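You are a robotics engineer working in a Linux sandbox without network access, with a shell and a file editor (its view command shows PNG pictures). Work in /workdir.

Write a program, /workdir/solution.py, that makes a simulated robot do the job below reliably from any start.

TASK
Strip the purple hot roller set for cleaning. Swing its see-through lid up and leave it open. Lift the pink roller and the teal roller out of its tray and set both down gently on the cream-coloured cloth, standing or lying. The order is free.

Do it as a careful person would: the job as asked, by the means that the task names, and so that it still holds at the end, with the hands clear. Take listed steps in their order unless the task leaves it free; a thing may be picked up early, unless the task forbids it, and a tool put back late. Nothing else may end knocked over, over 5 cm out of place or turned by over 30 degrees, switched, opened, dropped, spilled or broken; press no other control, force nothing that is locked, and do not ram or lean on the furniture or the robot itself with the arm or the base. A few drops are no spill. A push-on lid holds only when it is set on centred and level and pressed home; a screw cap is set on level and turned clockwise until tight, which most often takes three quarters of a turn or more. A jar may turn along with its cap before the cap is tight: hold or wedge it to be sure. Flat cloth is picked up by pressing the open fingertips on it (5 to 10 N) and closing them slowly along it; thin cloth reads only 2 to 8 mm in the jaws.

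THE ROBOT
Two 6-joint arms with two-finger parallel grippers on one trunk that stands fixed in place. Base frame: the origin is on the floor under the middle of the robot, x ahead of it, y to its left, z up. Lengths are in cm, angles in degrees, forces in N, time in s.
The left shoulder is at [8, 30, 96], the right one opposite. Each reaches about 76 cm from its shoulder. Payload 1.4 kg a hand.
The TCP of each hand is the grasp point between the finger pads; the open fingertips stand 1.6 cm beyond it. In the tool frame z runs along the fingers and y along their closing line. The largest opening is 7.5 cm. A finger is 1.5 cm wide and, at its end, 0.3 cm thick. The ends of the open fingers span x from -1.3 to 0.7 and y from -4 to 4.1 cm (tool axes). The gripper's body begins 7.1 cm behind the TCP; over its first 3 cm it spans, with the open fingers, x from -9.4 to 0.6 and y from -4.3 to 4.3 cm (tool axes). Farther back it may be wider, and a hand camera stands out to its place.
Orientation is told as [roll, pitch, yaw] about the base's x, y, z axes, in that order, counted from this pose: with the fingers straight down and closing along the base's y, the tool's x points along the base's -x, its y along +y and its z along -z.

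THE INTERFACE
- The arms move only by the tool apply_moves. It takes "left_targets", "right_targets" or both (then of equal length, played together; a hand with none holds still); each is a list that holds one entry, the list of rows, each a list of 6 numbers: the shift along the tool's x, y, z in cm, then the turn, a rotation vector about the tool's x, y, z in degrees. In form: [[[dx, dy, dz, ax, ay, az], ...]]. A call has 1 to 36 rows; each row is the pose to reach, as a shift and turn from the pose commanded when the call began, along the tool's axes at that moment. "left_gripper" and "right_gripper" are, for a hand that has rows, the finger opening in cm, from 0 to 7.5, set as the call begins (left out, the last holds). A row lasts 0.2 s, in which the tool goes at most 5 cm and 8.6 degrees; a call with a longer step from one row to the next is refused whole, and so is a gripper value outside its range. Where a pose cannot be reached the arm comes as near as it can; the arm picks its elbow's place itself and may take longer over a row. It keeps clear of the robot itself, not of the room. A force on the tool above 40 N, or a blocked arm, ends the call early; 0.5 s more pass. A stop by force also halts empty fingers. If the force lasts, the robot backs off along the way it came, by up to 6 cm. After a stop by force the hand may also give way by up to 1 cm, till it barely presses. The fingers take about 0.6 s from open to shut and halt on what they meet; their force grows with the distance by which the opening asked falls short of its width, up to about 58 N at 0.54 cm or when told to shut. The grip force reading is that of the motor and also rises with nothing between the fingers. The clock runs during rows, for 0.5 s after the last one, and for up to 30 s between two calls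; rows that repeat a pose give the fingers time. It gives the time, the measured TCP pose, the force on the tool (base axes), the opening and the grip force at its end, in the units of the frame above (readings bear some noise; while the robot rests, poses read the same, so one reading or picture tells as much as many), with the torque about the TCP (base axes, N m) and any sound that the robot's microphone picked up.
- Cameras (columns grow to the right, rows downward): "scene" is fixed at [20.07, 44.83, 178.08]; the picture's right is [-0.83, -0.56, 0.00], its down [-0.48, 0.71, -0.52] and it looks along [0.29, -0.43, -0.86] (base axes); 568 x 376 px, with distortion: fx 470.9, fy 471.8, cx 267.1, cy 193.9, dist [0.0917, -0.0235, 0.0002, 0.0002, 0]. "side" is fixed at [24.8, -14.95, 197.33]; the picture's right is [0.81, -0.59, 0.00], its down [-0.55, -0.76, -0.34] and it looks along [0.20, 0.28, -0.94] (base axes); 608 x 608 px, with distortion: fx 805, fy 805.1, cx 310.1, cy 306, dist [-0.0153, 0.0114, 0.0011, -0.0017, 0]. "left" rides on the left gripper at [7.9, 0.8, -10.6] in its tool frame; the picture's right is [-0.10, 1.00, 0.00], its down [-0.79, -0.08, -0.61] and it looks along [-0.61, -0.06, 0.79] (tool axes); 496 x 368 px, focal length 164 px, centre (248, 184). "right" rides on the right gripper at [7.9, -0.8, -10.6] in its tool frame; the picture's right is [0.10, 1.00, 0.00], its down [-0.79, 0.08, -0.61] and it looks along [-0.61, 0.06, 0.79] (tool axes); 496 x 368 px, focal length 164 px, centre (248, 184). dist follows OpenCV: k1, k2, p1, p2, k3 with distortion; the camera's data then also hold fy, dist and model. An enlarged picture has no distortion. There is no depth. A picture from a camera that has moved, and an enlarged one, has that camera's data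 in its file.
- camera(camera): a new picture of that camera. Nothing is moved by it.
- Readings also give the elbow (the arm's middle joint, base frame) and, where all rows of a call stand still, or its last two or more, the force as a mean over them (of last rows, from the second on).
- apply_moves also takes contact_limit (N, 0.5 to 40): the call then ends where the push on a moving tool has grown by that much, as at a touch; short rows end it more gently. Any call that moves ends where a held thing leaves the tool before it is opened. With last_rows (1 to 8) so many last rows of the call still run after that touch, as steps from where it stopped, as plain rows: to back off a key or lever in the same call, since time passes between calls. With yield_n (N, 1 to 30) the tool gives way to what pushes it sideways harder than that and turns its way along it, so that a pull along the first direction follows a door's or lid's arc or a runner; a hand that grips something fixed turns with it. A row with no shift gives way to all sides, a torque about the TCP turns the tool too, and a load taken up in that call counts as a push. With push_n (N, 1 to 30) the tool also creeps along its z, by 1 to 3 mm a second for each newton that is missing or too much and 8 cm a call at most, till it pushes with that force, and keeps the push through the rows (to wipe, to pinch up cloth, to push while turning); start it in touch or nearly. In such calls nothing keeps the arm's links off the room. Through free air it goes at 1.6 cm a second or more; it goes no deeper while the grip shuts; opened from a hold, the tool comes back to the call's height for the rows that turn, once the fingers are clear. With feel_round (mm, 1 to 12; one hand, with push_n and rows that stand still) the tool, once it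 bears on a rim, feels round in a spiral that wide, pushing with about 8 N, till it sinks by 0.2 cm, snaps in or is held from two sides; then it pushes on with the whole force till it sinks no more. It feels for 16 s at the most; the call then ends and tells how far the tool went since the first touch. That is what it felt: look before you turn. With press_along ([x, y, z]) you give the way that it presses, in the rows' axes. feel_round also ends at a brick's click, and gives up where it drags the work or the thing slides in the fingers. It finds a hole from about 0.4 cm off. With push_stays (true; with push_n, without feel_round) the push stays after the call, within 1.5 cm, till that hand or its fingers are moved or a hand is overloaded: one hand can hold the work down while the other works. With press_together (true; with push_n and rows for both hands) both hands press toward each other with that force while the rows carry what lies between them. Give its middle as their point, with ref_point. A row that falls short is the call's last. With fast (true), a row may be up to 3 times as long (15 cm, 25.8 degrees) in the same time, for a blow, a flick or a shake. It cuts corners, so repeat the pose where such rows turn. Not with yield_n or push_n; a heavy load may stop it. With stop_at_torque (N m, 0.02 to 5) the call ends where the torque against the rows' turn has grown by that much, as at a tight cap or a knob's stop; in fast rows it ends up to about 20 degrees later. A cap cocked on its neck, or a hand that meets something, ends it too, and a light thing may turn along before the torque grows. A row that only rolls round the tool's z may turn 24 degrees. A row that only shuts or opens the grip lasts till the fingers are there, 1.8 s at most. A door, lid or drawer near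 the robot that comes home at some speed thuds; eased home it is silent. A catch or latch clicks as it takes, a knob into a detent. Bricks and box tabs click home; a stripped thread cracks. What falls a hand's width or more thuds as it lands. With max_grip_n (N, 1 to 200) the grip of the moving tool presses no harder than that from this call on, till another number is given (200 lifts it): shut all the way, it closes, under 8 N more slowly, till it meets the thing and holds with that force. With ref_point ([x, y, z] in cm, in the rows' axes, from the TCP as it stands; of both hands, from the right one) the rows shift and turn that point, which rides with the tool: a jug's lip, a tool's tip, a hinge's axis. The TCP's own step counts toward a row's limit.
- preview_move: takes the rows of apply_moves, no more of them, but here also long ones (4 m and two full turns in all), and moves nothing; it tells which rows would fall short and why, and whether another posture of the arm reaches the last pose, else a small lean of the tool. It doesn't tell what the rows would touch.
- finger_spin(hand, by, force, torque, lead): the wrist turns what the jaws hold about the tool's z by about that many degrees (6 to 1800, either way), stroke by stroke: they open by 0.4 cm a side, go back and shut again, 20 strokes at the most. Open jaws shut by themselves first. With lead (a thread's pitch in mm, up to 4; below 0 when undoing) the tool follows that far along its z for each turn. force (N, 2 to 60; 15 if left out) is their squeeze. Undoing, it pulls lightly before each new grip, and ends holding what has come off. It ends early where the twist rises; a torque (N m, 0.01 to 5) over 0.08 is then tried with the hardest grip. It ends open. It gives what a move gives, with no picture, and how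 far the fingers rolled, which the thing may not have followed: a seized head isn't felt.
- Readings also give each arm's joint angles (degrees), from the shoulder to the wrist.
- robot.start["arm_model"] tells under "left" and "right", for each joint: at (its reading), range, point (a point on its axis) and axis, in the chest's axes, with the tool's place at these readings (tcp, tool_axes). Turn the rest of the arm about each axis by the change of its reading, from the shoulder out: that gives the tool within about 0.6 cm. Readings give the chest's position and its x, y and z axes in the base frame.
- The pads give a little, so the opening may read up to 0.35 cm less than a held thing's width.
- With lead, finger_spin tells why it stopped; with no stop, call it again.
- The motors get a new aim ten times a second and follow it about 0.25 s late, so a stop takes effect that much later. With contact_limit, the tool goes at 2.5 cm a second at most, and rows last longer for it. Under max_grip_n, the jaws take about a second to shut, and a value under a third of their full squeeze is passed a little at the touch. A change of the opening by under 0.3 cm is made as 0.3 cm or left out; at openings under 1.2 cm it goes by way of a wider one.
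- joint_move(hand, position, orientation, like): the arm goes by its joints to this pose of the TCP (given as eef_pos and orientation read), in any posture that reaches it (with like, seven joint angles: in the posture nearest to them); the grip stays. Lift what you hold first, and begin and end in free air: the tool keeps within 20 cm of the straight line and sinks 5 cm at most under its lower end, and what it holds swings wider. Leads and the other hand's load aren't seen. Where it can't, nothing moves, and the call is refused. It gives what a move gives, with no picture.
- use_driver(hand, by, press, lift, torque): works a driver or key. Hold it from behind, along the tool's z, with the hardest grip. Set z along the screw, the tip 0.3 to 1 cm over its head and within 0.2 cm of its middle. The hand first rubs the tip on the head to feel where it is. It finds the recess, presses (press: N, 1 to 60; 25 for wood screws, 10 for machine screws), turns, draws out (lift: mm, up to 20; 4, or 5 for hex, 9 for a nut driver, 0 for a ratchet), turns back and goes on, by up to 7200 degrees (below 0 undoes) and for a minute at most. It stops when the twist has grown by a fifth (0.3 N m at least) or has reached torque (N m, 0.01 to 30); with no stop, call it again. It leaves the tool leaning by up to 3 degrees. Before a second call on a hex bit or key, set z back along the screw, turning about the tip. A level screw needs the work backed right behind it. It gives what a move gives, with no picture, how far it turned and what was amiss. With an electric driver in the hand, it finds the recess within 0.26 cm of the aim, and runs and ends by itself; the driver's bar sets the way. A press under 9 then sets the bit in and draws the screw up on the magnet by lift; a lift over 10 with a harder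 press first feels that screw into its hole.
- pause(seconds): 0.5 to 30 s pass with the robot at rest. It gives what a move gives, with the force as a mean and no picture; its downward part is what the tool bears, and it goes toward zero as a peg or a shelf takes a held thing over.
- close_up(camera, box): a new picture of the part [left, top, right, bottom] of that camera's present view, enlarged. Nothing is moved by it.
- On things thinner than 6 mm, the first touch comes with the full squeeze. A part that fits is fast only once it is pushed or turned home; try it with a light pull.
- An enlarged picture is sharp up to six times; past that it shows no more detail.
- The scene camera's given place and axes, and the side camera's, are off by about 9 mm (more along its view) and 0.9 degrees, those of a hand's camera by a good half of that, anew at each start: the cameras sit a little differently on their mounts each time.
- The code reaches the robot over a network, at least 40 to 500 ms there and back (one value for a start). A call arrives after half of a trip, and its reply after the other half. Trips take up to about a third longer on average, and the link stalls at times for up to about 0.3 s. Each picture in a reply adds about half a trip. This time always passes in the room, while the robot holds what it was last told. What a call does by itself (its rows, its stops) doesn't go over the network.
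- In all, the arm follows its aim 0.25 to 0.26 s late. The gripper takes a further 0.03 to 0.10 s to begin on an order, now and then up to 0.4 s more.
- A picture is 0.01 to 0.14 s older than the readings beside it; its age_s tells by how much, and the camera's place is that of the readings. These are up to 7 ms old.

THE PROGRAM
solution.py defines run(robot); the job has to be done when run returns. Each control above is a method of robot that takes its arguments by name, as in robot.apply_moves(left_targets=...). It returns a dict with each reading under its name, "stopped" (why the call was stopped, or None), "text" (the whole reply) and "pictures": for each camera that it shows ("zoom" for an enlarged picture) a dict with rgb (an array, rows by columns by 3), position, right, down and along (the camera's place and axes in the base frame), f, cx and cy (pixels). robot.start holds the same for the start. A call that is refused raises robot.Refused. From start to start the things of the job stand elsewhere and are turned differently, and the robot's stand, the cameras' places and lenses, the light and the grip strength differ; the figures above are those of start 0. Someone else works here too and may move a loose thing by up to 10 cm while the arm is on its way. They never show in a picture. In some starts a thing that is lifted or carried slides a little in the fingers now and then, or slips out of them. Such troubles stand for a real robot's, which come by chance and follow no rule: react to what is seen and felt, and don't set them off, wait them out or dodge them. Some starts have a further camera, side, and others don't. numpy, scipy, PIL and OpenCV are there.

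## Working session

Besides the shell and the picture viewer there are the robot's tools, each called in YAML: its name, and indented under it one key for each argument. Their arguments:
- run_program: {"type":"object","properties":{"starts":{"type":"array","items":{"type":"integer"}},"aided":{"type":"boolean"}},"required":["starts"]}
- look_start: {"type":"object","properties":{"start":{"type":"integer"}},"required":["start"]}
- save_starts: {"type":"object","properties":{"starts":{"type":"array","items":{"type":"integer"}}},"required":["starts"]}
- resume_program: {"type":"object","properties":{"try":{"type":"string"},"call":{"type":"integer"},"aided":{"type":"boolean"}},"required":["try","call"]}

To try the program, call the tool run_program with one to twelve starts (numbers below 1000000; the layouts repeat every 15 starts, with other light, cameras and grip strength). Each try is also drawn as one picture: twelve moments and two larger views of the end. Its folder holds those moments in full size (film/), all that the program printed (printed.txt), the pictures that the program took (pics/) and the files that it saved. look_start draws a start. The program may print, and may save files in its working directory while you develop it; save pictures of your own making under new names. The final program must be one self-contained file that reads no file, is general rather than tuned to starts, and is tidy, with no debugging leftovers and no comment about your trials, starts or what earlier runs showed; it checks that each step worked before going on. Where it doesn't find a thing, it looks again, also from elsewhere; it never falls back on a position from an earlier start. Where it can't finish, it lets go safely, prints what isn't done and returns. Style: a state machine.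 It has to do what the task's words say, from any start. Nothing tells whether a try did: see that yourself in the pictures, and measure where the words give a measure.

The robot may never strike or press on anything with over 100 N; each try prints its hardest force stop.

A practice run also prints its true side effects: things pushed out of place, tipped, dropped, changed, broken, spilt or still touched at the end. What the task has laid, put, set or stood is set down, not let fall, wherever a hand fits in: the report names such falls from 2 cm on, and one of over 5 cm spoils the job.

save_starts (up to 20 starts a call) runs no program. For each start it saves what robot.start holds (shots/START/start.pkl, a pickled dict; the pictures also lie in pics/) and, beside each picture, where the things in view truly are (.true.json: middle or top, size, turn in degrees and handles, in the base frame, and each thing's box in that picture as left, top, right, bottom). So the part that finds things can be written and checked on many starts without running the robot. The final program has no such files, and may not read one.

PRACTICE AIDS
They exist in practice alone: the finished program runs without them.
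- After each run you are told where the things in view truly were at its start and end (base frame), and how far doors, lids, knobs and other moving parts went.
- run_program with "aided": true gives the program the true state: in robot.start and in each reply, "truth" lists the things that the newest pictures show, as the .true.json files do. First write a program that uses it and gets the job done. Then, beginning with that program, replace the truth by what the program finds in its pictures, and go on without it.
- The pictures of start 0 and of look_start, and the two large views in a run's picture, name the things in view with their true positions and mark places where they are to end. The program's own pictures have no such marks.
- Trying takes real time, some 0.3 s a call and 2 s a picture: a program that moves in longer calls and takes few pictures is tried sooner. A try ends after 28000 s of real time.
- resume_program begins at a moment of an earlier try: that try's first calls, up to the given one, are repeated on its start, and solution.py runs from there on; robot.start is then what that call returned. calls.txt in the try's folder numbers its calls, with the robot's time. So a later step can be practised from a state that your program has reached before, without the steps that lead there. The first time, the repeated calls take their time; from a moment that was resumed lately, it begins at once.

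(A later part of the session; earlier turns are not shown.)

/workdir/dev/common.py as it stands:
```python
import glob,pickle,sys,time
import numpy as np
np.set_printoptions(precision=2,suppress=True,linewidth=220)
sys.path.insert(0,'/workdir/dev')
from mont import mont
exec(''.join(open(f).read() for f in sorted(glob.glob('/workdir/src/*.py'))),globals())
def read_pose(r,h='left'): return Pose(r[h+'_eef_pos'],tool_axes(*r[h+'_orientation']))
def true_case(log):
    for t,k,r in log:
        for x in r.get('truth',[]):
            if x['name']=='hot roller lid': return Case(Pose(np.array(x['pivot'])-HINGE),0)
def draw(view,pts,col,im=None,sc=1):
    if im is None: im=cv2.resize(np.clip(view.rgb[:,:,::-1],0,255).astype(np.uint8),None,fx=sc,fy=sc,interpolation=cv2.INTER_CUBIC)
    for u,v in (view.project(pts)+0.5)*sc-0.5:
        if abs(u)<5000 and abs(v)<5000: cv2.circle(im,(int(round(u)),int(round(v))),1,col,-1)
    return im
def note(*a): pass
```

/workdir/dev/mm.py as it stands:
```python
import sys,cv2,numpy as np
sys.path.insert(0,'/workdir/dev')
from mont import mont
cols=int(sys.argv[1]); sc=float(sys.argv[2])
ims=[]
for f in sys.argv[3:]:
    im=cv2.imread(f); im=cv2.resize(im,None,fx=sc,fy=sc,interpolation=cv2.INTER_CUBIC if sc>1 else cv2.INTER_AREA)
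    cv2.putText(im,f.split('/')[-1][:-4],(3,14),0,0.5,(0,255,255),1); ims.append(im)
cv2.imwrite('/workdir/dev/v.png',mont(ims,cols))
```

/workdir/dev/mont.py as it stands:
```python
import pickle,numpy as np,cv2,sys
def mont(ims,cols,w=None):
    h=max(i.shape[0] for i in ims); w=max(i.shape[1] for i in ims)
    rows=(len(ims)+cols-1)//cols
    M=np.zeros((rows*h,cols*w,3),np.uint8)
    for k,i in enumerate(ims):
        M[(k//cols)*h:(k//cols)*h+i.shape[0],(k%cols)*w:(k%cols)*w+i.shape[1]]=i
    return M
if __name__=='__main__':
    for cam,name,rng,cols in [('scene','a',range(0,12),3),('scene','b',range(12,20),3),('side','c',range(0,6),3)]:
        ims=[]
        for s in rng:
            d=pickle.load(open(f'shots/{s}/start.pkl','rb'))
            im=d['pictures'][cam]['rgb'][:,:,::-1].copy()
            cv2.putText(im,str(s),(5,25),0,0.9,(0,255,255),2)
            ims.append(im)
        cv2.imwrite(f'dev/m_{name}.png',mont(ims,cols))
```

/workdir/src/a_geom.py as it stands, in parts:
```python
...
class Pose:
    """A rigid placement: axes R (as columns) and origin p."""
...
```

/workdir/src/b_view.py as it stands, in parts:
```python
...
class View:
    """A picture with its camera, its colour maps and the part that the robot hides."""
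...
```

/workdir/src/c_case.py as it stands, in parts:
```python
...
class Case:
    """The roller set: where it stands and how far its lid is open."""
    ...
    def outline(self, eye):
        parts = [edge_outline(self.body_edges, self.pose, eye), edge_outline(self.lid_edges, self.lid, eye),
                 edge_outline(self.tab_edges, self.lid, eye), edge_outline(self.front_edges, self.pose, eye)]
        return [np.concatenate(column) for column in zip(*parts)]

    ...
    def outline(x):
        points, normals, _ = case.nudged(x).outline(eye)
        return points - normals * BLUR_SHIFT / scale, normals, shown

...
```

run_program:
  starts: [4,3,7,8,14,20,27,39]
  aided: true

```text
start 4: the program ran to its end; ended at 38 s after 18 calls; force stops 0; side effects: none; picture: runs/009_start4/film.png
truly, at the start (base frame, cm): hot roller lid middle [62.9, 6.0, 100.7], turned to -0.0 degrees (shut 0.0, open 95.0); hair roller middle [63.6, 13.0, 99.1], turned -1.0 degrees; cotton handkerchief middle [53.7, -22.7, 90.1], its own corners [[67.9, -36.5, 90.1], [67.7, -10.5, 90.2], [41.2, -10.0, 90.1], [41.4, -36.0, 90.5]], 100% lying open; hair roller middle [62.5, -1.2, 99.1], turned 92.0 degrees; blue washcloth middle [56.8, 35.1, 90.3], its own corners [[71.2, 25.2, 90.3], [67.1, 48.7, 90.3], [43.2, 44.8, 90.3], [47.4, 21.2, 90.4]], 100% lying open; folding counter side top drawer middle [58.6, -15.8, 74.2], slid to 0.0 (shut 0.0, open 36.0); hot roller set power switch middle [55.1, -0.5, 92.8], turned to -24.0 degrees (shut -24.0, open 24.0); hot roller set middle [63.0, 6.0, 94.2], turned -90.0 degrees; folding counter cupboard right door middle [41.8, 30.9, 47.5], turned to 0.0 degrees (shut 0.0, open 105.0)
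truly, at the end (base frame, cm): hot roller lid middle [73.8, 6.0, 103.3], turned to 86.5 degrees (shut 0.0, open 95.0); hair roller middle [63.6, 13.0, 99.1], turned -1.0 degrees; cotton handkerchief middle [53.7, -22.7, 90.1], its own corners [[67.9, -36.5, 90.1], [67.7, -10.5, 90.2], [41.2, -10.0, 90.1], [41.4, -36.0, 90.5]], 100% lying open; hair roller middle [62.5, -1.2, 99.1], turned 92.0 degrees; hot roller set middle [63.0, 6.0, 94.2], turned -90.0 degrees; hot roller set power switch middle [55.1, -0.5, 92.8], turned to -24.0 degrees (shut -24.0, open 24.0); counter scale tare button middle [77.4, 21.5, 91.9], slid to -0.0 (shut 0.0, open 0.2); hot roller set cord middle [82.8, -4.4, 90.7]; hot roller set plug middle [87.0, 0.6, 91.4], turned 109.0 degrees; counter scale middle [86.0, 27.0, 90.9], turned -90.0 degrees; steam iron heat dial middle [80.0, -26.5, 97.9], turned to 0.0 degrees (shut 0.0, open 270.0); blue washcloth middle [56.8, 35.1, 90.3], its own corners [[71.2, 25.2, 90.3], [67.1, 48.7, 90.3], [43.2, 44.8, 90.3], [47.4, 21.2, 90.4]], 100% lying open; steam iron middle [80.0, -25.0, 97.6], turned -90.0 degrees; folding counter side top drawer middle [58.6, -15.8, 74.2], slid to 0.0 (shut 0.0, open 36.0)
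truly, parts that move: hot roller lid turns from 0 (shut) to 95 (open) degrees: -0 at the start, -0 to 86.5 on the way, 86.5 at the end; folding counter side top drawer slides from 0 (shut) to 360 (open) mm: 0 at the start, 0 to 0 on the way, 0 at the end; hot roller set power switch turns from -24 (shut) to 24 (open) degrees: -24 at the start, -24 to -24 on the way, -24 at the end; folding counter cupboard right door turns from 0 (shut) to 105 (open) degrees: 0 at the start, 0 to 0 on the way, 0 at the end; counter scale tare button slides from 0 (shut) to 2 (open) mm: -0 at the start, -0 to -0 on the way, -0 at the end; steam iron heat dial turns from 0 (shut) to 270 (open) degrees: 0 at the start, 0 to 0 on the way, 0 at the end
Traceback (most recent call last):
  File "solution.py", line 781, in run
    try: real_run(Rec(robot))
         ~~~~~~~~^^^^^^^^^^^^
  File "solution.py", line 728, in run
    job.open_lid()
    ~~~~~~~~~~~~^^
  File "solution.py", line 713, in open_lid
    arm.move(arc[first:last], step, rest=0)
    ~~~~~~~~^^^^^^^^^^^^^^^^^^^^^^^^^^^^^^^
  File "solution.py", line 578, in move
    self.send(aims[1:] + aims[-1:] * rest, **({} if opening is None else {self.side + "_gripper": opening}))
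    ~~~~~~~~~^^^^^^^^^^^^^^^^^^^^^^^^^^^^^^^^^^^^^^^^^^^^^^^^^^^^^^^^^^^^^^^^^^^^^^^^^^^^^^^^^^^^^^^^^^^^^^^
  File "solution.py", line 568, in send
    raise Setback(f"the {self.side} arm stopped: {self.reading['stopped'] or 'out of reach'}")
<run_path>.Setback: the left arm stopped: stopped in row 5 (left hand): the held thing left the tool; the commanded pose is now the measured one

start 3: the program ran to its end; ended at 70 s after 38 calls; force stops 0; side effects: none; picture: runs/009_start3/film.png
truly, at the start (base frame, cm): hot roller lid middle [62.9, 11.0, 100.7], turned to -0.0 degrees (shut 0.0, open 95.0); hair roller middle [64.2, 15.1, 99.1], turned 84.0 degrees; cotton handkerchief middle [53.7, -17.7, 90.1], its own corners [[67.9, -31.5, 90.1], [67.7, -5.5, 90.2], [41.2, -5.0, 90.1], [41.4, -31.0, 90.5]], 100% lying open; hair roller middle [59.1, 17.4, 99.1], turned -152.0 degrees; blue washcloth middle [56.8, 40.1, 90.3], its own corners [[71.2, 30.2, 90.3], [67.1, 53.7, 90.3], [43.2, 49.8, 90.3], [47.4, 26.2, 90.4]], 100% lying open; hot roller set power switch middle [55.1, 4.5, 92.8], turned to -24.0 degrees (shut -24.0, open 24.0); folding counter side top drawer middle [58.6, -10.8, 74.2], slid to 0.0 (shut 0.0, open 36.0); hot roller set middle [63.0, 11.0, 94.2], turned -90.0 degrees; folding counter cupboard right door middle [41.8, 35.9, 47.5], turned to 0.0 degrees (shut 0.0, open 105.0)
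truly, at the end (base frame, cm): hot roller lid middle [74.0, 11.0, 103.2], turned to 87.9 degrees (shut 0.0, open 95.0); hair roller middle [64.2, 15.1, 99.1], turned 84.0 degrees; cotton handkerchief middle [53.7, -17.7, 90.1], its own corners [[67.9, -31.5, 90.1], [67.7, -5.5, 90.2], [41.2, -5.0, 90.1], [41.4, -31.0, 90.5]], 100% lying open; hair roller middle [59.2, 17.4, 99.1], turned -153.0 degrees; hot roller set power switch middle [55.1, 4.5, 92.8], turned to -24.0 degrees (shut -24.0, open 24.0); folding counter side top drawer middle [58.6, -10.8, 74.2], slid to 0.0 (shut 0.0, open 36.0); hot roller set middle [63.0, 11.0, 94.2], turned -90.0 degrees; steam iron heat dial middle [80.0, -21.5, 97.9], turned to 0.0 degrees (shut 0.0, open 270.0); steam iron middle [80.0, -20.0, 97.6], turned -90.0 degrees; blue washcloth middle [56.8, 40.1, 90.3], its own corners [[71.2, 30.2, 90.3], [67.1, 53.7, 90.3], [43.2, 49.8, 90.3], [47.4, 26.2, 90.4]], 100% lying open; hot roller set cord middle [82.8, 0.6, 90.7]; catch cup middle [50.0, 77.0, 94.3], turned 90.0 degrees; hot roller set plug middle [87.0, 5.6, 91.4], turned 109.0 degrees; spin dryer power switch middle [65.1, 54.5, 110.6], turned to -24.0 degrees (shut -24.0, open 24.0); folding counter side second drawer middle [58.6, -10.8, 55.1], slid to 0.0 (shut 0.0, open 36.0); steam iron cord middle [91.0, -31.7, 93.7]
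truly, parts that move: hot roller lid turns from 0 (shut) to 95 (open) degrees: -0 at the start, -0 to 87.9 on the way, 87.9 at the end; hot roller set power switch turns from -24 (shut) to 24 (open) degrees: -24 at the start, -24 to -24 on the way, -24 at the end; folding counter side top drawer slides from 0 (shut) to 360 (open) mm: 0 at the start, 0 to 0 on the way, 0 at the end; folding counter cupboard right door turns from 0 (shut) to 105 (open) degrees: 0 at the start, 0 to 0 on the way, 0 at the end; spin dryer power switch turns from -24 (shut) to 24 (open) degrees: -24 at the start, -24 to -24 on the way, -24 at the end; counter scale tare button slides from 0 (shut) to 2 (open) mm: -0 at the start, -0 to -0 on the way, -0 at the end; steam iron heat dial turns from 0 (shut) to 270 (open) degrees: 0 at the start, 0 to 0 on the way, 0 at the end; folding counter side second drawer slides from 0 (shut) to 360 (open) mm: 0 at the start, 0 to 0 on the way, 0 at the end

start 7: the program ran to its end; ended at 52 s after 35 calls; force stops 0; side effects: none; picture: runs/009_start7/film.png
truly, at the start (base frame, cm): hot roller lid middle [57.9, 16.0, 100.7], turned to -0.0 degrees (shut 0.0, open 95.0); hair roller middle [56.6, 17.5, 99.1], turned -54.0 degrees; cotton handkerchief middle [48.7, -12.7, 90.1], its own corners [[62.9, -26.5, 90.1], [62.7, -0.5, 90.2], [36.2, 0.0, 90.1], [36.4, -26.0, 90.5]], 100% lying open; hair roller middle [56.2, 23.8, 99.1], turned 0.0 degrees; blue washcloth middle [51.8, 45.1, 90.3], its own corners [[66.2, 35.2, 90.3], [62.1, 58.7, 90.3], [38.2, 54.8, 90.3], [42.4, 31.2, 90.4]], 100% lying open; spin dryer power switch middle [60.1, 59.5, 110.6], turned to -24.0 degrees (shut -24.0, open 24.0); folding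 counter side top drawer middle [53.6, -5.8, 74.2], slid to 0.0 (shut 0.0, open 36.0); catch cup middle [45.0, 82.0, 94.3], turned 90.0 degrees; steam iron middle [75.0, -15.0, 97.6], turned -90.0 degrees; steam iron heat dial middle [75.0, -16.5, 97.9], turned to 0.0 degrees (shut 0.0, open 270.0)
truly, at the end (base frame, cm): hot roller lid middle [69.1, 16.0, 103.1], turned to 88.8 degrees (shut 0.0, open 95.0); hair roller middle [56.6, 17.5, 99.1], turned -54.0 degrees; cotton handkerchief middle [48.7, -12.7, 90.1], its own corners [[62.9, -26.5, 90.1], [62.7, -0.5, 90.2], [36.2, 0.0, 90.1], [36.4, -26.0, 90.5]], 100% lying open; hair roller middle [56.2, 23.8, 99.1], turned 0.0 degrees; hot roller set power switch middle [50.1, 9.5, 92.8], turned to -24.0 degrees (shut -24.0, open 24.0); folding counter side top drawer middle [53.6, -5.8, 74.2], slid to 0.0 (shut 0.0, open 36.0); hot roller set middle [58.0, 16.0, 94.2], turned -90.0 degrees; blue washcloth middle [51.8, 45.1, 90.3], its own corners [[66.2, 35.2, 90.3], [62.1, 58.7, 90.3], [38.2, 54.8, 90.3], [42.4, 31.2, 90.4]], 100% lying open; steam iron heat dial middle [75.0, -16.5, 97.9], turned to 0.0 degrees (shut 0.0, open 270.0); steam iron middle [75.0, -15.0, 97.6], turned -90.0 degrees; hot roller set cord middle [77.8, 5.6, 90.7]; spin dryer power switch middle [60.1, 59.5, 110.6], turned to -24.0 degrees (shut -24.0, open 24.0); hot roller set plug middle [82.0, 10.6, 91.4], turned 109.0 degrees; catch cup middle [45.0, 82.0, 94.3], turned 90.0 degrees; folding counter side second drawer middle [53.6, -5.8, 55.1], slid to 0.0 (shut 0.0, open 36.0); steam iron cord middle [86.0, -26.7, 93.7]
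truly, parts that move: hot roller lid turns from 0 (shut) to 95 (open) degrees: -0 at the start, -0 to 89.2 on the way, 88.8 at the end; spin dryer power switch turns from -24 (shut) to 24 (open) degrees: -24 at the start, -24 to -24 on the way, -24 at the end; folding counter side top drawer slides from 0 (shut) to 360 (open) mm: 0 at the start, 0 to 0 on the way, 0 at the end; steam iron heat dial turns from 0 (shut) to 270 (open) degrees: 0 at the start, 0 to 0 on the way, 0 at the end; hot roller set power switch turns from -24 (shut) to 24 (open) degrees: -24 at the start, -24 to -24 on the way, -24 at the end; counter scale tare button slides from 0 (shut) to 2 (open) mm: -0 at the start, -0 to -0 on the way, -0 at the end; folding counter side second drawer slides from 0 (shut) to 360 (open) mm: 0 at the start, 0 to 0 on the way, 0 at the end

start 8: the program ran to its end; ended at 59 s after 35 calls; force stops 0; side effects: none; picture: runs/009_start8/film.png
truly, at the start (base frame, cm): hot roller lid middle [57.9, 6.0, 100.7], turned to -0.0 degrees (shut 0.0, open 95.0); hair roller middle [55.5, 8.1, 99.1], turned 152.0 degrees; cotton handkerchief middle [48.7, -22.7, 90.1], its own corners [[62.9, -36.5, 90.1], [62.7, -10.5, 90.2], [36.2, -10.0, 90.1], [36.4, -36.0, 90.5]], 100% lying open; hair roller middle [61.7, 2.9, 99.1], turned 83.0 degrees; blue washcloth middle [51.8, 35.1, 90.3], its own corners [[66.2, 25.2, 90.3], [62.1, 48.7, 90.3], [38.2, 44.8, 90.3], [42.4, 21.2, 90.4]], 100% lying open; spin dryer power switch middle [60.1, 49.5, 110.6], turned to -24.0 degrees (shut -24.0, open 24.0); hot roller set power switch middle [50.1, -0.5, 92.8], turned to -24.0 degrees (shut -24.0, open 24.0); hot roller set middle [58.0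, 6.0, 94.2], turned -90.0 degrees; counter scale tare button middle [72.4, 21.5, 91.9], slid to -0.0 (shut 0.0, open 0.2)
truly, at the end (base frame, cm): hot roller lid middle [68.9, 6.0, 103.2], turned to 87.4 degrees (shut 0.0, open 95.0); hair roller middle [58.2, -0.3, 99.1], turned 160.0 degrees; cotton handkerchief middle [48.7, -22.7, 90.1], its own corners [[62.9, -36.5, 90.1], [62.7, -10.5, 90.2], [36.2, -10.0, 90.1], [36.4, -36.0, 90.5]], 100% lying open; hair roller middle [61.7, 2.9, 99.1], turned 83.0 degrees; hot roller set power switch middle [50.1, -0.5, 92.8], turned to -24.0 degrees (shut -24.0, open 24.0); folding counter side top drawer middle [53.6, -15.8, 74.2], slid to 0.0 (shut 0.0, open 36.0); hot roller set middle [58.0, 6.0, 94.2], turned -90.0 degrees; blue washcloth middle [51.8, 35.1, 90.3], its own corners [[66.2, 25.2, 90.3], [62.1, 48.7, 90.3], [38.2, 44.8, 90.3], [42.4, 21.2, 90.4]], 100% lying open; steam iron heat dial middle [75.0, -26.5, 97.9], turned to 0.0 degrees (shut 0.0, open 270.0); steam iron middle [75.0, -25.0, 97.6], turned -90.0 degrees; spin dryer power switch middle [60.1, 49.5, 110.6], turned to -24.0 degrees (shut -24.0, open 24.0); catch cup middle [45.0, 72.0, 94.3], turned 90.0 degrees; hot roller set cord middle [77.8, -4.4, 90.7]; hot roller set plug middle [82.0, 0.6, 91.4], turned 109.0 degrees; folding counter side second drawer middle [53.6, -15.8, 55.1], slid to 0.0 (shut 0.0, open 36.0); steam iron cord middle [86.0, -36.7, 93.7]
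truly, parts that move: hot roller lid turns from 0 (shut) to 95 (open) degrees: -0 at the start, -0 to 88.6 on the way, 87.4 at the end; spin dryer power switch turns from -24 (shut) to 24 (open) degrees: -24 at the start, -24 to -24 on the way, -24 at the end; hot roller set power switch turns from -24 (shut) to 24 (open) degrees: -24 at the start, -24 to -24 on the way, -24 at the end; counter scale tare button slides from 0 (shut) to 2 (open) mm: -0 at the start, -0 to -0 on the way, -0 at the end; folding counter side top drawer slides from 0 (shut) to 360 (open) mm: 0 at the start, 0 to 0 on the way, 0 at the end; steam iron heat dial turns from 0 (shut) to 270 (open) degrees: 0 at the start, 0 to 0 on the way, 0 at the end; folding counter side second drawer slides from 0 (shut) to 360 (open) mm: 0 at the start, 0 to 0 on the way, 0 at the end

start 14: the program ran to its end; ended at 65 s after 37 calls; force stops 0; side effects: none; picture: runs/009_start14/film.png
truly, at the start (base frame, cm): hot roller lid middle [57.9, 11.0, 100.7], turned to -0.0 degrees (shut 0.0, open 95.0); hair roller middle [56.8, 4.4, 99.1], turned -8.0 degrees; cotton handkerchief middle [48.7, -17.7, 90.1], its own corners [[62.9, -31.5, 90.1], [62.7, -5.5, 90.2], [36.2, -5.0, 90.1], [36.4, -31.0, 90.5]], 100% lying open; hair roller middle [58.6, 9.9, 99.1], turned -57.0 degrees; blue washcloth middle [51.8, 40.1, 90.3], its own corners [[66.2, 30.2, 90.3], [62.1, 53.7, 90.3], [38.2, 49.8, 90.3], [42.4, 26.2, 90.4]], 100% lying open; hot roller set power switch middle [50.1, 4.5, 92.8], turned to -24.0 degrees (shut -24.0, open 24.0); hot roller set middle [58.0, 11.0, 94.2], turned -90.0 degrees; spin dryer power switch middle [60.1, 54.5, 110.6], turned to -24.0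 degrees (shut -24.0, open 24.0)
truly, at the end (base frame, cm): hot roller lid middle [69.2, 11.0, 103.0], turned to 90.3 degrees (shut 0.0, open 95.0); hair roller middle [56.8, 4.4, 99.1], turned -8.0 degrees; cotton handkerchief middle [48.7, -17.7, 90.1], its own corners [[62.9, -31.5, 90.1], [62.7, -5.5, 90.2], [36.2, -5.0, 90.1], [36.4, -31.0, 90.5]], 100% lying open; hair roller middle [58.6, 9.9, 99.1], turned -57.0 degrees; hot roller set power switch middle [50.1, 4.5, 92.8], turned to -24.0 degrees (shut -24.0, open 24.0); folding counter side top drawer middle [53.6, -10.8, 74.2], slid to 0.0 (shut 0.0, open 36.0); hot roller set middle [58.0, 11.0, 94.2], turned -90.0 degrees; blue washcloth middle [51.8, 40.1, 90.3], its own corners [[66.2, 30.2, 90.3], [62.1, 53.7, 90.3], [38.2, 49.8, 90.3], [42.4, 26.2, 90.4]], 100% lying open; steam iron heat dial middle [75.0, -21.5, 97.9], turned to 0.0 degrees (shut 0.0, open 270.0); steam iron middle [75.0, -20.0, 97.6], turned -90.0 degrees; spin dryer power switch middle [60.1, 54.5, 110.6], turned to -24.0 degrees (shut -24.0, open 24.0); hot roller set cord middle [77.8, 0.6, 90.7]; hot roller set plug middle [82.0, 5.6, 91.4], turned 109.0 degrees; folding counter side second drawer middle [53.6, -10.8, 55.1], slid to 0.0 (shut 0.0, open 36.0); steam iron cord middle [86.0, -31.7, 93.7]
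truly, parts that move: hot roller lid turns from 0 (shut) to 95 (open) degrees: -0 at the start, -0 to 90.3 on the way, 90.3 at the end; hot roller set power switch turns from -24 (shut) to 24 (open) degrees: -24 at the start, -24 to -24 on the way, -24 at the end; spin dryer power switch turns from -24 (shut) to 24 (open) degrees: -24 at the start, -24 to -24 on the way, -24 at the end; folding counter side top drawer slides from 0 (shut) to 360 (open) mm: 0 at the start, 0 to 0 on the way, 0 at the end; counter scale tare button slides from 0 (shut) to 2 (open) mm: -0 at the start, -0 to -0 on the way, -0 at the end; steam iron heat dial turns from 0 (shut) to 270 (open) degrees: 0 at the start, 0 to 0 on the way, 0 at the end; folding counter side second drawer slides from 0 (shut) to 360 (open) mm: 0 at the start, 0 to 0 on the way, 0 at the end

start 20: the program ran to its end; ended at 52 s after 35 calls; force stops 0; side effects: none; picture: runs/009_start20/film.png
truly, at the start (base frame, cm): hot roller lid middle [57.9, 11.0, 100.7], turned to -0.0 degrees (shut 0.0, open 95.0); hair roller middle [60.4, 14.5, 99.1], turned 104.0 degrees; cotton handkerchief middle [48.7, -17.7, 90.1], its own corners [[62.9, -31.5, 90.1], [62.7, -5.5, 90.2], [36.2, -5.0, 90.1], [36.4, -31.0, 90.5]], 100% lying open; hair roller middle [61.1, 5.8, 99.1], turned -24.0 degrees; blue washcloth middle [51.8, 40.1, 90.3], its own corners [[66.2, 30.2, 90.3], [62.1, 53.7, 90.3], [38.2, 49.8, 90.3], [42.4, 26.2, 90.4]], 100% lying open; hot roller set power switch middle [50.1, 4.5, 92.8], turned to -24.0 degrees (shut -24.0, open 24.0); hot roller set middle [58.0, 11.0, 94.2], turned -90.0 degrees; spin dryer power switch middle [60.1, 54.5, 110.6], turned to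 -24.0 degrees (shut -24.0, open 24.0); counter scale tare button middle [72.4, 26.5, 91.9], slid to -0.0 (shut 0.0, open 0.2)
truly, at the end (base frame, cm): hot roller lid middle [68.8, 11.0, 103.3], turned to 86.3 degrees (shut 0.0, open 95.0); hair roller middle [60.4, 14.5, 99.1], turned 104.0 degrees; cotton handkerchief middle [48.7, -17.7, 90.1], its own corners [[62.9, -31.5, 90.1], [62.7, -5.5, 90.2], [36.2, -5.0, 90.1], [36.4, -31.0, 90.5]], 100% lying open; hair roller middle [61.1, 5.8, 99.1], turned -24.0 degrees; hot roller set power switch middle [50.1, 4.5, 92.8], turned to -24.0 degrees (shut -24.0, open 24.0); folding counter side top drawer middle [53.6, -10.8, 74.2], slid to 0.0 (shut 0.0, open 36.0); hot roller set middle [58.0, 11.0, 94.2], turned -90.0 degrees; blue washcloth middle [51.8, 40.1, 90.3], its own corners [[66.2, 30.2, 90.3], [62.1, 53.7, 90.3], [38.2, 49.8, 90.3], [42.4, 26.2, 90.4]], 100% lying open; steam iron heat dial middle [75.0, -21.5, 97.9], turned to 0.0 degrees (shut 0.0, open 270.0); steam iron middle [75.0, -20.0, 97.6], turned -90.0 degrees; hot roller set cord middle [77.8, 0.6, 90.7]; spin dryer power switch middle [60.1, 54.5, 110.6], turned to -24.0 degrees (shut -24.0, open 24.0); catch cup middle [45.0, 77.0, 94.3], turned 90.0 degrees; hot roller set plug middle [82.0, 5.6, 91.4], turned 109.0 degrees; folding counter side second drawer middle [53.6, -10.8, 55.1], slid to 0.0 (shut 0.0, open 36.0); steam iron cord middle [86.0, -31.7, 93.7]
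truly, parts that move: hot roller lid turns from 0 (shut) to 95 (open) degrees: -0 at the start, -0 to 86.3 on the way, 86.3 at the end; hot roller set power switch turns from -24 (shut) to 24 (open) degrees: -24 at the start, -24 to -24 on the way, -24 at the end; spin dryer power switch turns from -24 (shut) to 24 (open) degrees: -24 at the start, -24 to -24 on the way, -24 at the end; counter scale tare button slides from 0 (shut) to 2 (open) mm: -0 at the start, -0 to -0 on the way, -0 at the end; folding counter side top drawer slides from 0 (shut) to 360 (open) mm: 0 at the start, 0 to 0 on the way, 0 at the end; steam iron heat dial turns from 0 (shut) to 270 (open) degrees: 0 at the start, 0 to 0 on the way, 0 at the end; folding counter side second drawer slides from 0 (shut) to 360 (open) mm: 0 at the start, 0 to 0 on the way, 0 at the end

start 27: the program ran to its end; ended at 61 s after 37 calls; force stops 0; side effects: none; picture: runs/009_start27/film.png
truly, at the start (base frame, cm): hot roller lid middle [62.9, 6.0, 100.7], turned to -0.0 degrees (shut 0.0, open 95.0); hair roller middle [65.3, 6.6, 99.1], turned 173.0 degrees; cotton handkerchief middle [53.7, -22.7, 90.1], its own corners [[67.9, -36.5, 90.1], [67.7, -10.5, 90.2], [41.2, -10.0, 90.1], [41.4, -36.0, 90.5]], 100% lying open; hair roller middle [59.2, 2.0, 99.1], turned 111.0 degrees; blue washcloth middle [56.8, 35.1, 90.3], its own corners [[71.2, 25.2, 90.3], [67.1, 48.7, 90.3], [43.2, 44.8, 90.3], [47.4, 21.2, 90.4]], 100% lying open; folding counter side top drawer middle [58.6, -15.8, 74.2], slid to 0.0 (shut 0.0, open 36.0); hot roller set power switch middle [55.1, -0.5, 92.8], turned to -24.0 degrees (shut -24.0, open 24.0); hot roller set middle [63.0, 6.0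, 94.2], turned -90.0 degrees; folding counter cupboard right door middle [41.8, 30.9, 47.5], turned to 0.0 degrees (shut 0.0, open 105.0)
truly, at the end (base frame, cm): hot roller lid middle [73.7, 6.0, 103.4], turned to 85.5 degrees (shut 0.0, open 95.0); hair roller middle [65.3, 6.6, 99.1], turned 173.0 degrees; cotton handkerchief middle [53.7, -22.7, 90.1], its own corners [[67.9, -36.5, 90.1], [67.7, -10.5, 90.2], [41.2, -10.0, 90.1], [41.4, -36.0, 90.5]], 100% lying open; hair roller middle [59.2, 2.0, 99.1], turned 112.0 degrees; hot roller set power switch middle [55.1, -0.5, 92.8], turned to -24.0 degrees (shut -24.0, open 24.0); folding counter side top drawer middle [58.6, -15.8, 74.2], slid to 0.0 (shut 0.0, open 36.0); hot roller set middle [63.0, 6.0, 94.2], turned -90.0 degrees; steam iron heat dial middle [80.0, -26.5, 97.9], turned to 0.0 degrees (shut 0.0, open 270.0); steam iron middle [80.0, -25.0, 97.6], turned -90.0 degrees; catch cup middle [50.0, 72.0, 94.3], turned 90.0 degrees; blue washcloth middle [56.8, 35.1, 90.3], its own corners [[71.2, 25.2, 90.3], [67.1, 48.7, 90.3], [43.2, 44.8, 90.3], [47.4, 21.2, 90.4]], 100% lying open; hot roller set cord middle [82.8, -4.4, 90.7]; spin dryer power switch middle [65.1, 49.5, 110.6], turned to -24.0 degrees (shut -24.0, open 24.0); hot roller set plug middle [87.0, 0.6, 91.4], turned 109.0 degrees; folding counter side second drawer middle [58.6, -15.8, 55.1], slid to 0.0 (shut 0.0, open 36.0); steam iron cord middle [91.0, -36.7, 93.7]
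truly, parts that move: hot roller lid turns from 0 (shut) to 95 (open) degrees: -0 at the start, -0 to 85.5 on the way, 85.5 at the end; folding counter side top drawer slides from 0 (shut) to 360 (open) mm: 0 at the start, 0 to 0 on the way, 0 at the end; hot roller set power switch turns from -24 (shut) to 24 (open) degrees: -24 at the start, -24 to -24 on the way, -24 at the end; folding counter cupboard right door turns from 0 (shut) to 105 (open) degrees: 0 at the start, 0 to 0 on the way, 0 at the end; spin dryer power switch turns from -24 (shut) to 24 (open) degrees: -24 at the start, -24 to -24 on the way, -24 at the end; counter scale tare button slides from 0 (shut) to 2 (open) mm: -0 at the start, -0 to -0 on the way, -0 at the end; steam iron heat dial turns from 0 (shut) to 270 (open) degrees: 0 at the start, 0 to 0 on the way, 0 at the end; folding counter side second drawer slides from 0 (shut) to 360 (open) mm: 0 at the start, 0 to 0 on the way, 0 at the end

start 39: the program ran to its end; ended at 51 s after 35 calls; force stops 0; side effects: none; picture: runs/009_start39/film.png
truly, at the start (base frame, cm): hot roller lid middle [57.9, 11.0, 100.7], turned to -0.0 degrees (shut 0.0, open 95.0); hair roller middle [54.9, 12.5, 99.1], turned 34.0 degrees; cotton handkerchief middle [48.7, -17.7, 90.1], its own corners [[62.9, -31.5, 90.1], [62.7, -5.5, 90.2], [36.2, -5.0, 90.1], [36.4, -31.0, 90.5]], 100% lying open; hair roller middle [61.1, 6.4, 99.1], turned 12.0 degrees; blue washcloth middle [51.8, 40.1, 90.3], its own corners [[66.2, 30.2, 90.3], [62.1, 53.7, 90.3], [38.2, 49.8, 90.3], [42.4, 26.2, 90.4]], 100% lying open; hot roller set power switch middle [50.1, 4.5, 92.8], turned to -24.0 degrees (shut -24.0, open 24.0);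 hot roller set middle [58.0, 11.0, 94.2], turned -90.0 degrees; spin dryer power switch middle [60.1, 54.5, 110.6], turned to -24.0 degrees (shut -24.0, open 24.0); counter scale tare button middle [72.4, 26.5, 91.9], slid to -0.0 (shut 0.0, open 0.2)
truly, at the end (base frame, cm): hot roller lid middle [69.0, 11.0, 103.2], turned to 87.7 degrees (shut 0.0, open 95.0); hair roller middle [54.9, 12.5, 99.1], turned 34.0 degrees; cotton handkerchief middle [48.7, -17.7, 90.1], its own corners [[62.9, -31.5, 90.1], [62.7, -5.5, 90.2], [36.2, -5.0, 90.1], [36.4, -31.0, 90.5]], 100% lying open; hair roller middle [61.1, 6.4, 99.1], turned 11.0 degrees; hot roller set power switch middle [50.1, 4.5, 92.8], turned to -24.0 degrees (shut -24.0, open 24.0); folding counter side top drawer middle [53.6, -10.8, 74.2], slid to 0.0 (shut 0.0, open 36.0); hot roller set middle [58.0, 11.0, 94.2], turned -90.0 degrees; blue washcloth middle [51.8, 40.1, 90.3], its own corners [[66.2, 30.2, 90.3], [62.1, 53.7, 90.3], [38.2, 49.8, 90.3], [42.4, 26.2, 90.4]], 100% lying open; steam iron heat dial middle [75.0, -21.5, 97.9], turned to 0.0 degrees (shut 0.0, open 270.0); steam iron middle [75.0, -20.0, 97.6], turned -90.0 degrees; spin dryer power switch middle [60.1, 54.5, 110.6], turned to -24.0 degrees (shut -24.0, open 24.0); hot roller set cord middle [77.8, 0.6, 90.7]; catch cup middle [45.0, 77.0, 94.3], turned 90.0 degrees; hot roller set plug middle [82.0, 5.6, 91.4], turned 109.0 degrees; folding counter side second drawer middle [53.6, -10.8, 55.1], slid to 0.0 (shut 0.0, open 36.0); steam iron cord middle [86.0, -31.7, 93.7]
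truly, parts that move: hot roller lid turns from 0 (shut) to 95 (open) degrees: -0 at the start, -0 to 87.7 on the way, 87.7 at the end; hot roller set power switch turns from -24 (shut) to 24 (open) degrees: -24 at the start, -24 to -24 on the way, -24 at the end; spin dryer power switch turns from -24 (shut) to 24 (open) degrees: -24 at the start, -24 to -24 on the way, -24 at the end; counter scale tare button slides from 0 (shut) to 2 (open) mm: -0 at the start, -0 to -0 on the way, -0 at the end; folding counter side top drawer slides from 0 (shut) to 360 (open) mm: 0 at the start, 0 to 0 on the way, 0 at the end; steam iron heat dial turns from 0 (shut) to 270 (open) degrees: 0 at the start, 0 to 0 on the way, 0 at the end; folding counter side second drawer slides from 0 (shut) to 360 (open) mm: 0 at the start, 0 to 0 on the way, 0 at the end
```

```bash
cd /workdir; grep -E "pinch|gripped|arc" runs/009_start4/notes.txt | cut -c1-170; tail -n 1 runs/009_start4/notes.txt; for s in 3 27 20; do grep -E " arc " runs/009_start$s/notes.txt | cut -c1-170 | tail -n 2; done; python3 - <<'EOF'
import pickle
log=pickle.load(open('runs/009_start8/log.pkl','rb')); last=None
for i,(t,k,r) in enumerate(log):
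    c=[x['centre'] for x in r.get('truth',[]) if x['name']=='hair roller']
    if c and c!=last: print(i,t,r.get('time_s'),r.get('left_eef_pos'),c); last=c
EOF
python3 dev/mm.py 4 0.55 runs/009_start4/film/*  2>&1 | tail -n 1; ls runs/009_start4/film
```

```text
13 pinch l p[55.21  7.32 97.36] o[  1. -58.  -1.] lag[-0.53 -0.01 -0.04] w6.99 F[-7.  3. -1.] pose[55.32  7.3  97.44] o[ -0. -58.  -1.]
14 gripped l p[55.23  7.33 97.18] o[  1. -57.  -2.] lag[-0.51 -0.   -0.22] w4.99 F[-2. -0.  1.] pose[55.32  7.3  97.44] o[ -0. -58.  -1.]
15 arc l p[ 56.96   7.26 103.45] o[ -0. -56.  -0.] lag[-0.78 -0.02 -1.21] w4.99 F[-9.  6. -7.] 24.79 [-12.78  -0.02   6.68]
16 arc l p[ 61.23   7.1  108.03] o[  1. -63.  -2.] lag[-1.78 -0.12 -1.48] w5.01 F[-11.   5.  -3.] 50.58 [-8.46 -0.14 11.37]
17 arc l p[ 65.98   6.89 109.9 ] o[  2. -75.  -3.] lag[-1.17 -0.28 -0.77] w4.98 F[-8.  2. -2.] 72.01 [-3.65 -0.31 13.44]
18 move l p[ 69.09   6.68 111.38] o[ -7. -85.   5.] lag[-1.   -0.46  0.77] w2.89 F[-9.  5. -3.] 6 {}
19 arc l p[ 66.9   10.71 112.62] o[ -0. -69.  -2.] lag[-0.83 -0.08 -0.4 ] w4.99 F[-14.   7.  -6.] 73.57 [-3.35 -0.09 13.79]
20 arc l p[ 69.99  10.67 112.76] o[ -0. -76.  -1.] lag[-0.69 -0.05 -0.25] w4.99 F[-14.   6.  -5.] 86.26 [-0.23 -0.06 14.04]
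18 arc l p[ 64.3    2.71 111.02] o[  2. -75.  -3.] lag[-0.78 -0.11 -0.38] w4.99 F[-3.  2.  1.] 73.81 [-3.29 -0.12 13.8 ]
19 arc l p[ 67.52   2.66 111.25] o[  2. -82.  -3.] lag[-0.52 -0.13 -0.14] w4.99 F[-6.  4. -1.] 86.98 [-0.06 -0.14 14.15]
16 arc l p[ 60.05  12.84 113.3 ] o[  1. -59.  -0.] lag[-0.69  0.15 -0.13] w5.00 F[ 5. -2.  5.] 74.53 [-3.19  0.14 14.16]
17 arc l p[ 62.95  12.96 113.68] o[  1. -63.  -0.] lag[-0.72  0.23  0.25] w5.00 F[-6.  3. -1.] 86.22 [-0.26  0.23 14.61]
0 start 0.0 [30.64, 29.97, 103.27] [[55.5, 8.1, 99.1], [61.7, 2.9, 99.1]]
8 apply_moves 14.5 [46.99, 5.74, 98.98] [[57.6, 1.4, 99.1], [61.7, 2.9, 99.1]]
9 apply_moves 15.7 [47.13, 5.6, 98.64] [[58.2, -0.3, 99.1], [61.7, 2.9, 99.1]]
00_0s.png
01_9s.png
02_9s.png
03_9s.png
04_14s.png
05_14s.png
06_19s.png
07_19s.png
08_28s.png
09_33s.png
10_33s.png
11_38s.png
```

```bash
cd /workdir; cat > dev/t10.py <<'EOF'
from common import *
ims=[]
for s,k in ((3,1),(7,2),(8,0),(14,3),(20,1),(27,2),(39,1),(39,3),(27,3)):
    log=pickle.load(open(f'runs/009_start{s}/log.pkl','rb')); F=[f for f in pickle.load(open(f'runs/009_start{s}/fits.pkl','rb')) if f[5]>45]
    n,vp,vR,cp,cR,a,sh=F[k]; v=View(log[n][2]['pictures']['zoom']); v.pose=Pose(vp,vR)
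    P,N,ok=Case(Pose(cp,cR),a).outline(vp)
    im=draw(v,P[ok][::2],(0,255,0),sc=1.15); ims.append(im[::-1,::-1].copy())
    print(s,np.round([f[5] for f in F],1),np.round([f[6] for f in F],2),[x['now'] for x in log[-1][2]['truth']+log[n][2]['truth'] if x['name']=='hot roller lid'][:1])
cv2.imwrite('dev/v.png',mont(ims,3))
EOF
python3 dev/t10.py
```

```text
3 [82.1 81.7 82.5 82.9] [0.74 0.73 0.72 0.79] [87.9]
7 [82.4 82.7 83.1 85.6] [0.74 0.74 0.71 0.76] [88.8]
8 [81.1 81.7 81.8 83.7] [0.74 0.71 0.73 0.78] [87.4]
14 [83.7 80.9 84.5 87.4] [0.72 0.71 0.7  0.76] [90.3]
20 [79.2 80.7 81.  82.2] [0.75 0.73 0.74 0.81] [86.3]
27 [78.8 81.5 80.  77.8] [0.71 0.71 0.74 0.76] [85.5]
39 [81.5 77.6 81.7 84.5] [0.75 0.71 0.73 0.77] [87.7]
39 [81.5 77.6 81.7 84.5] [0.75 0.71 0.73 0.77] [87.7]
27 [78.8 81.5 80.  77.8] [0.71 0.71 0.74 0.76] [85.5]
```

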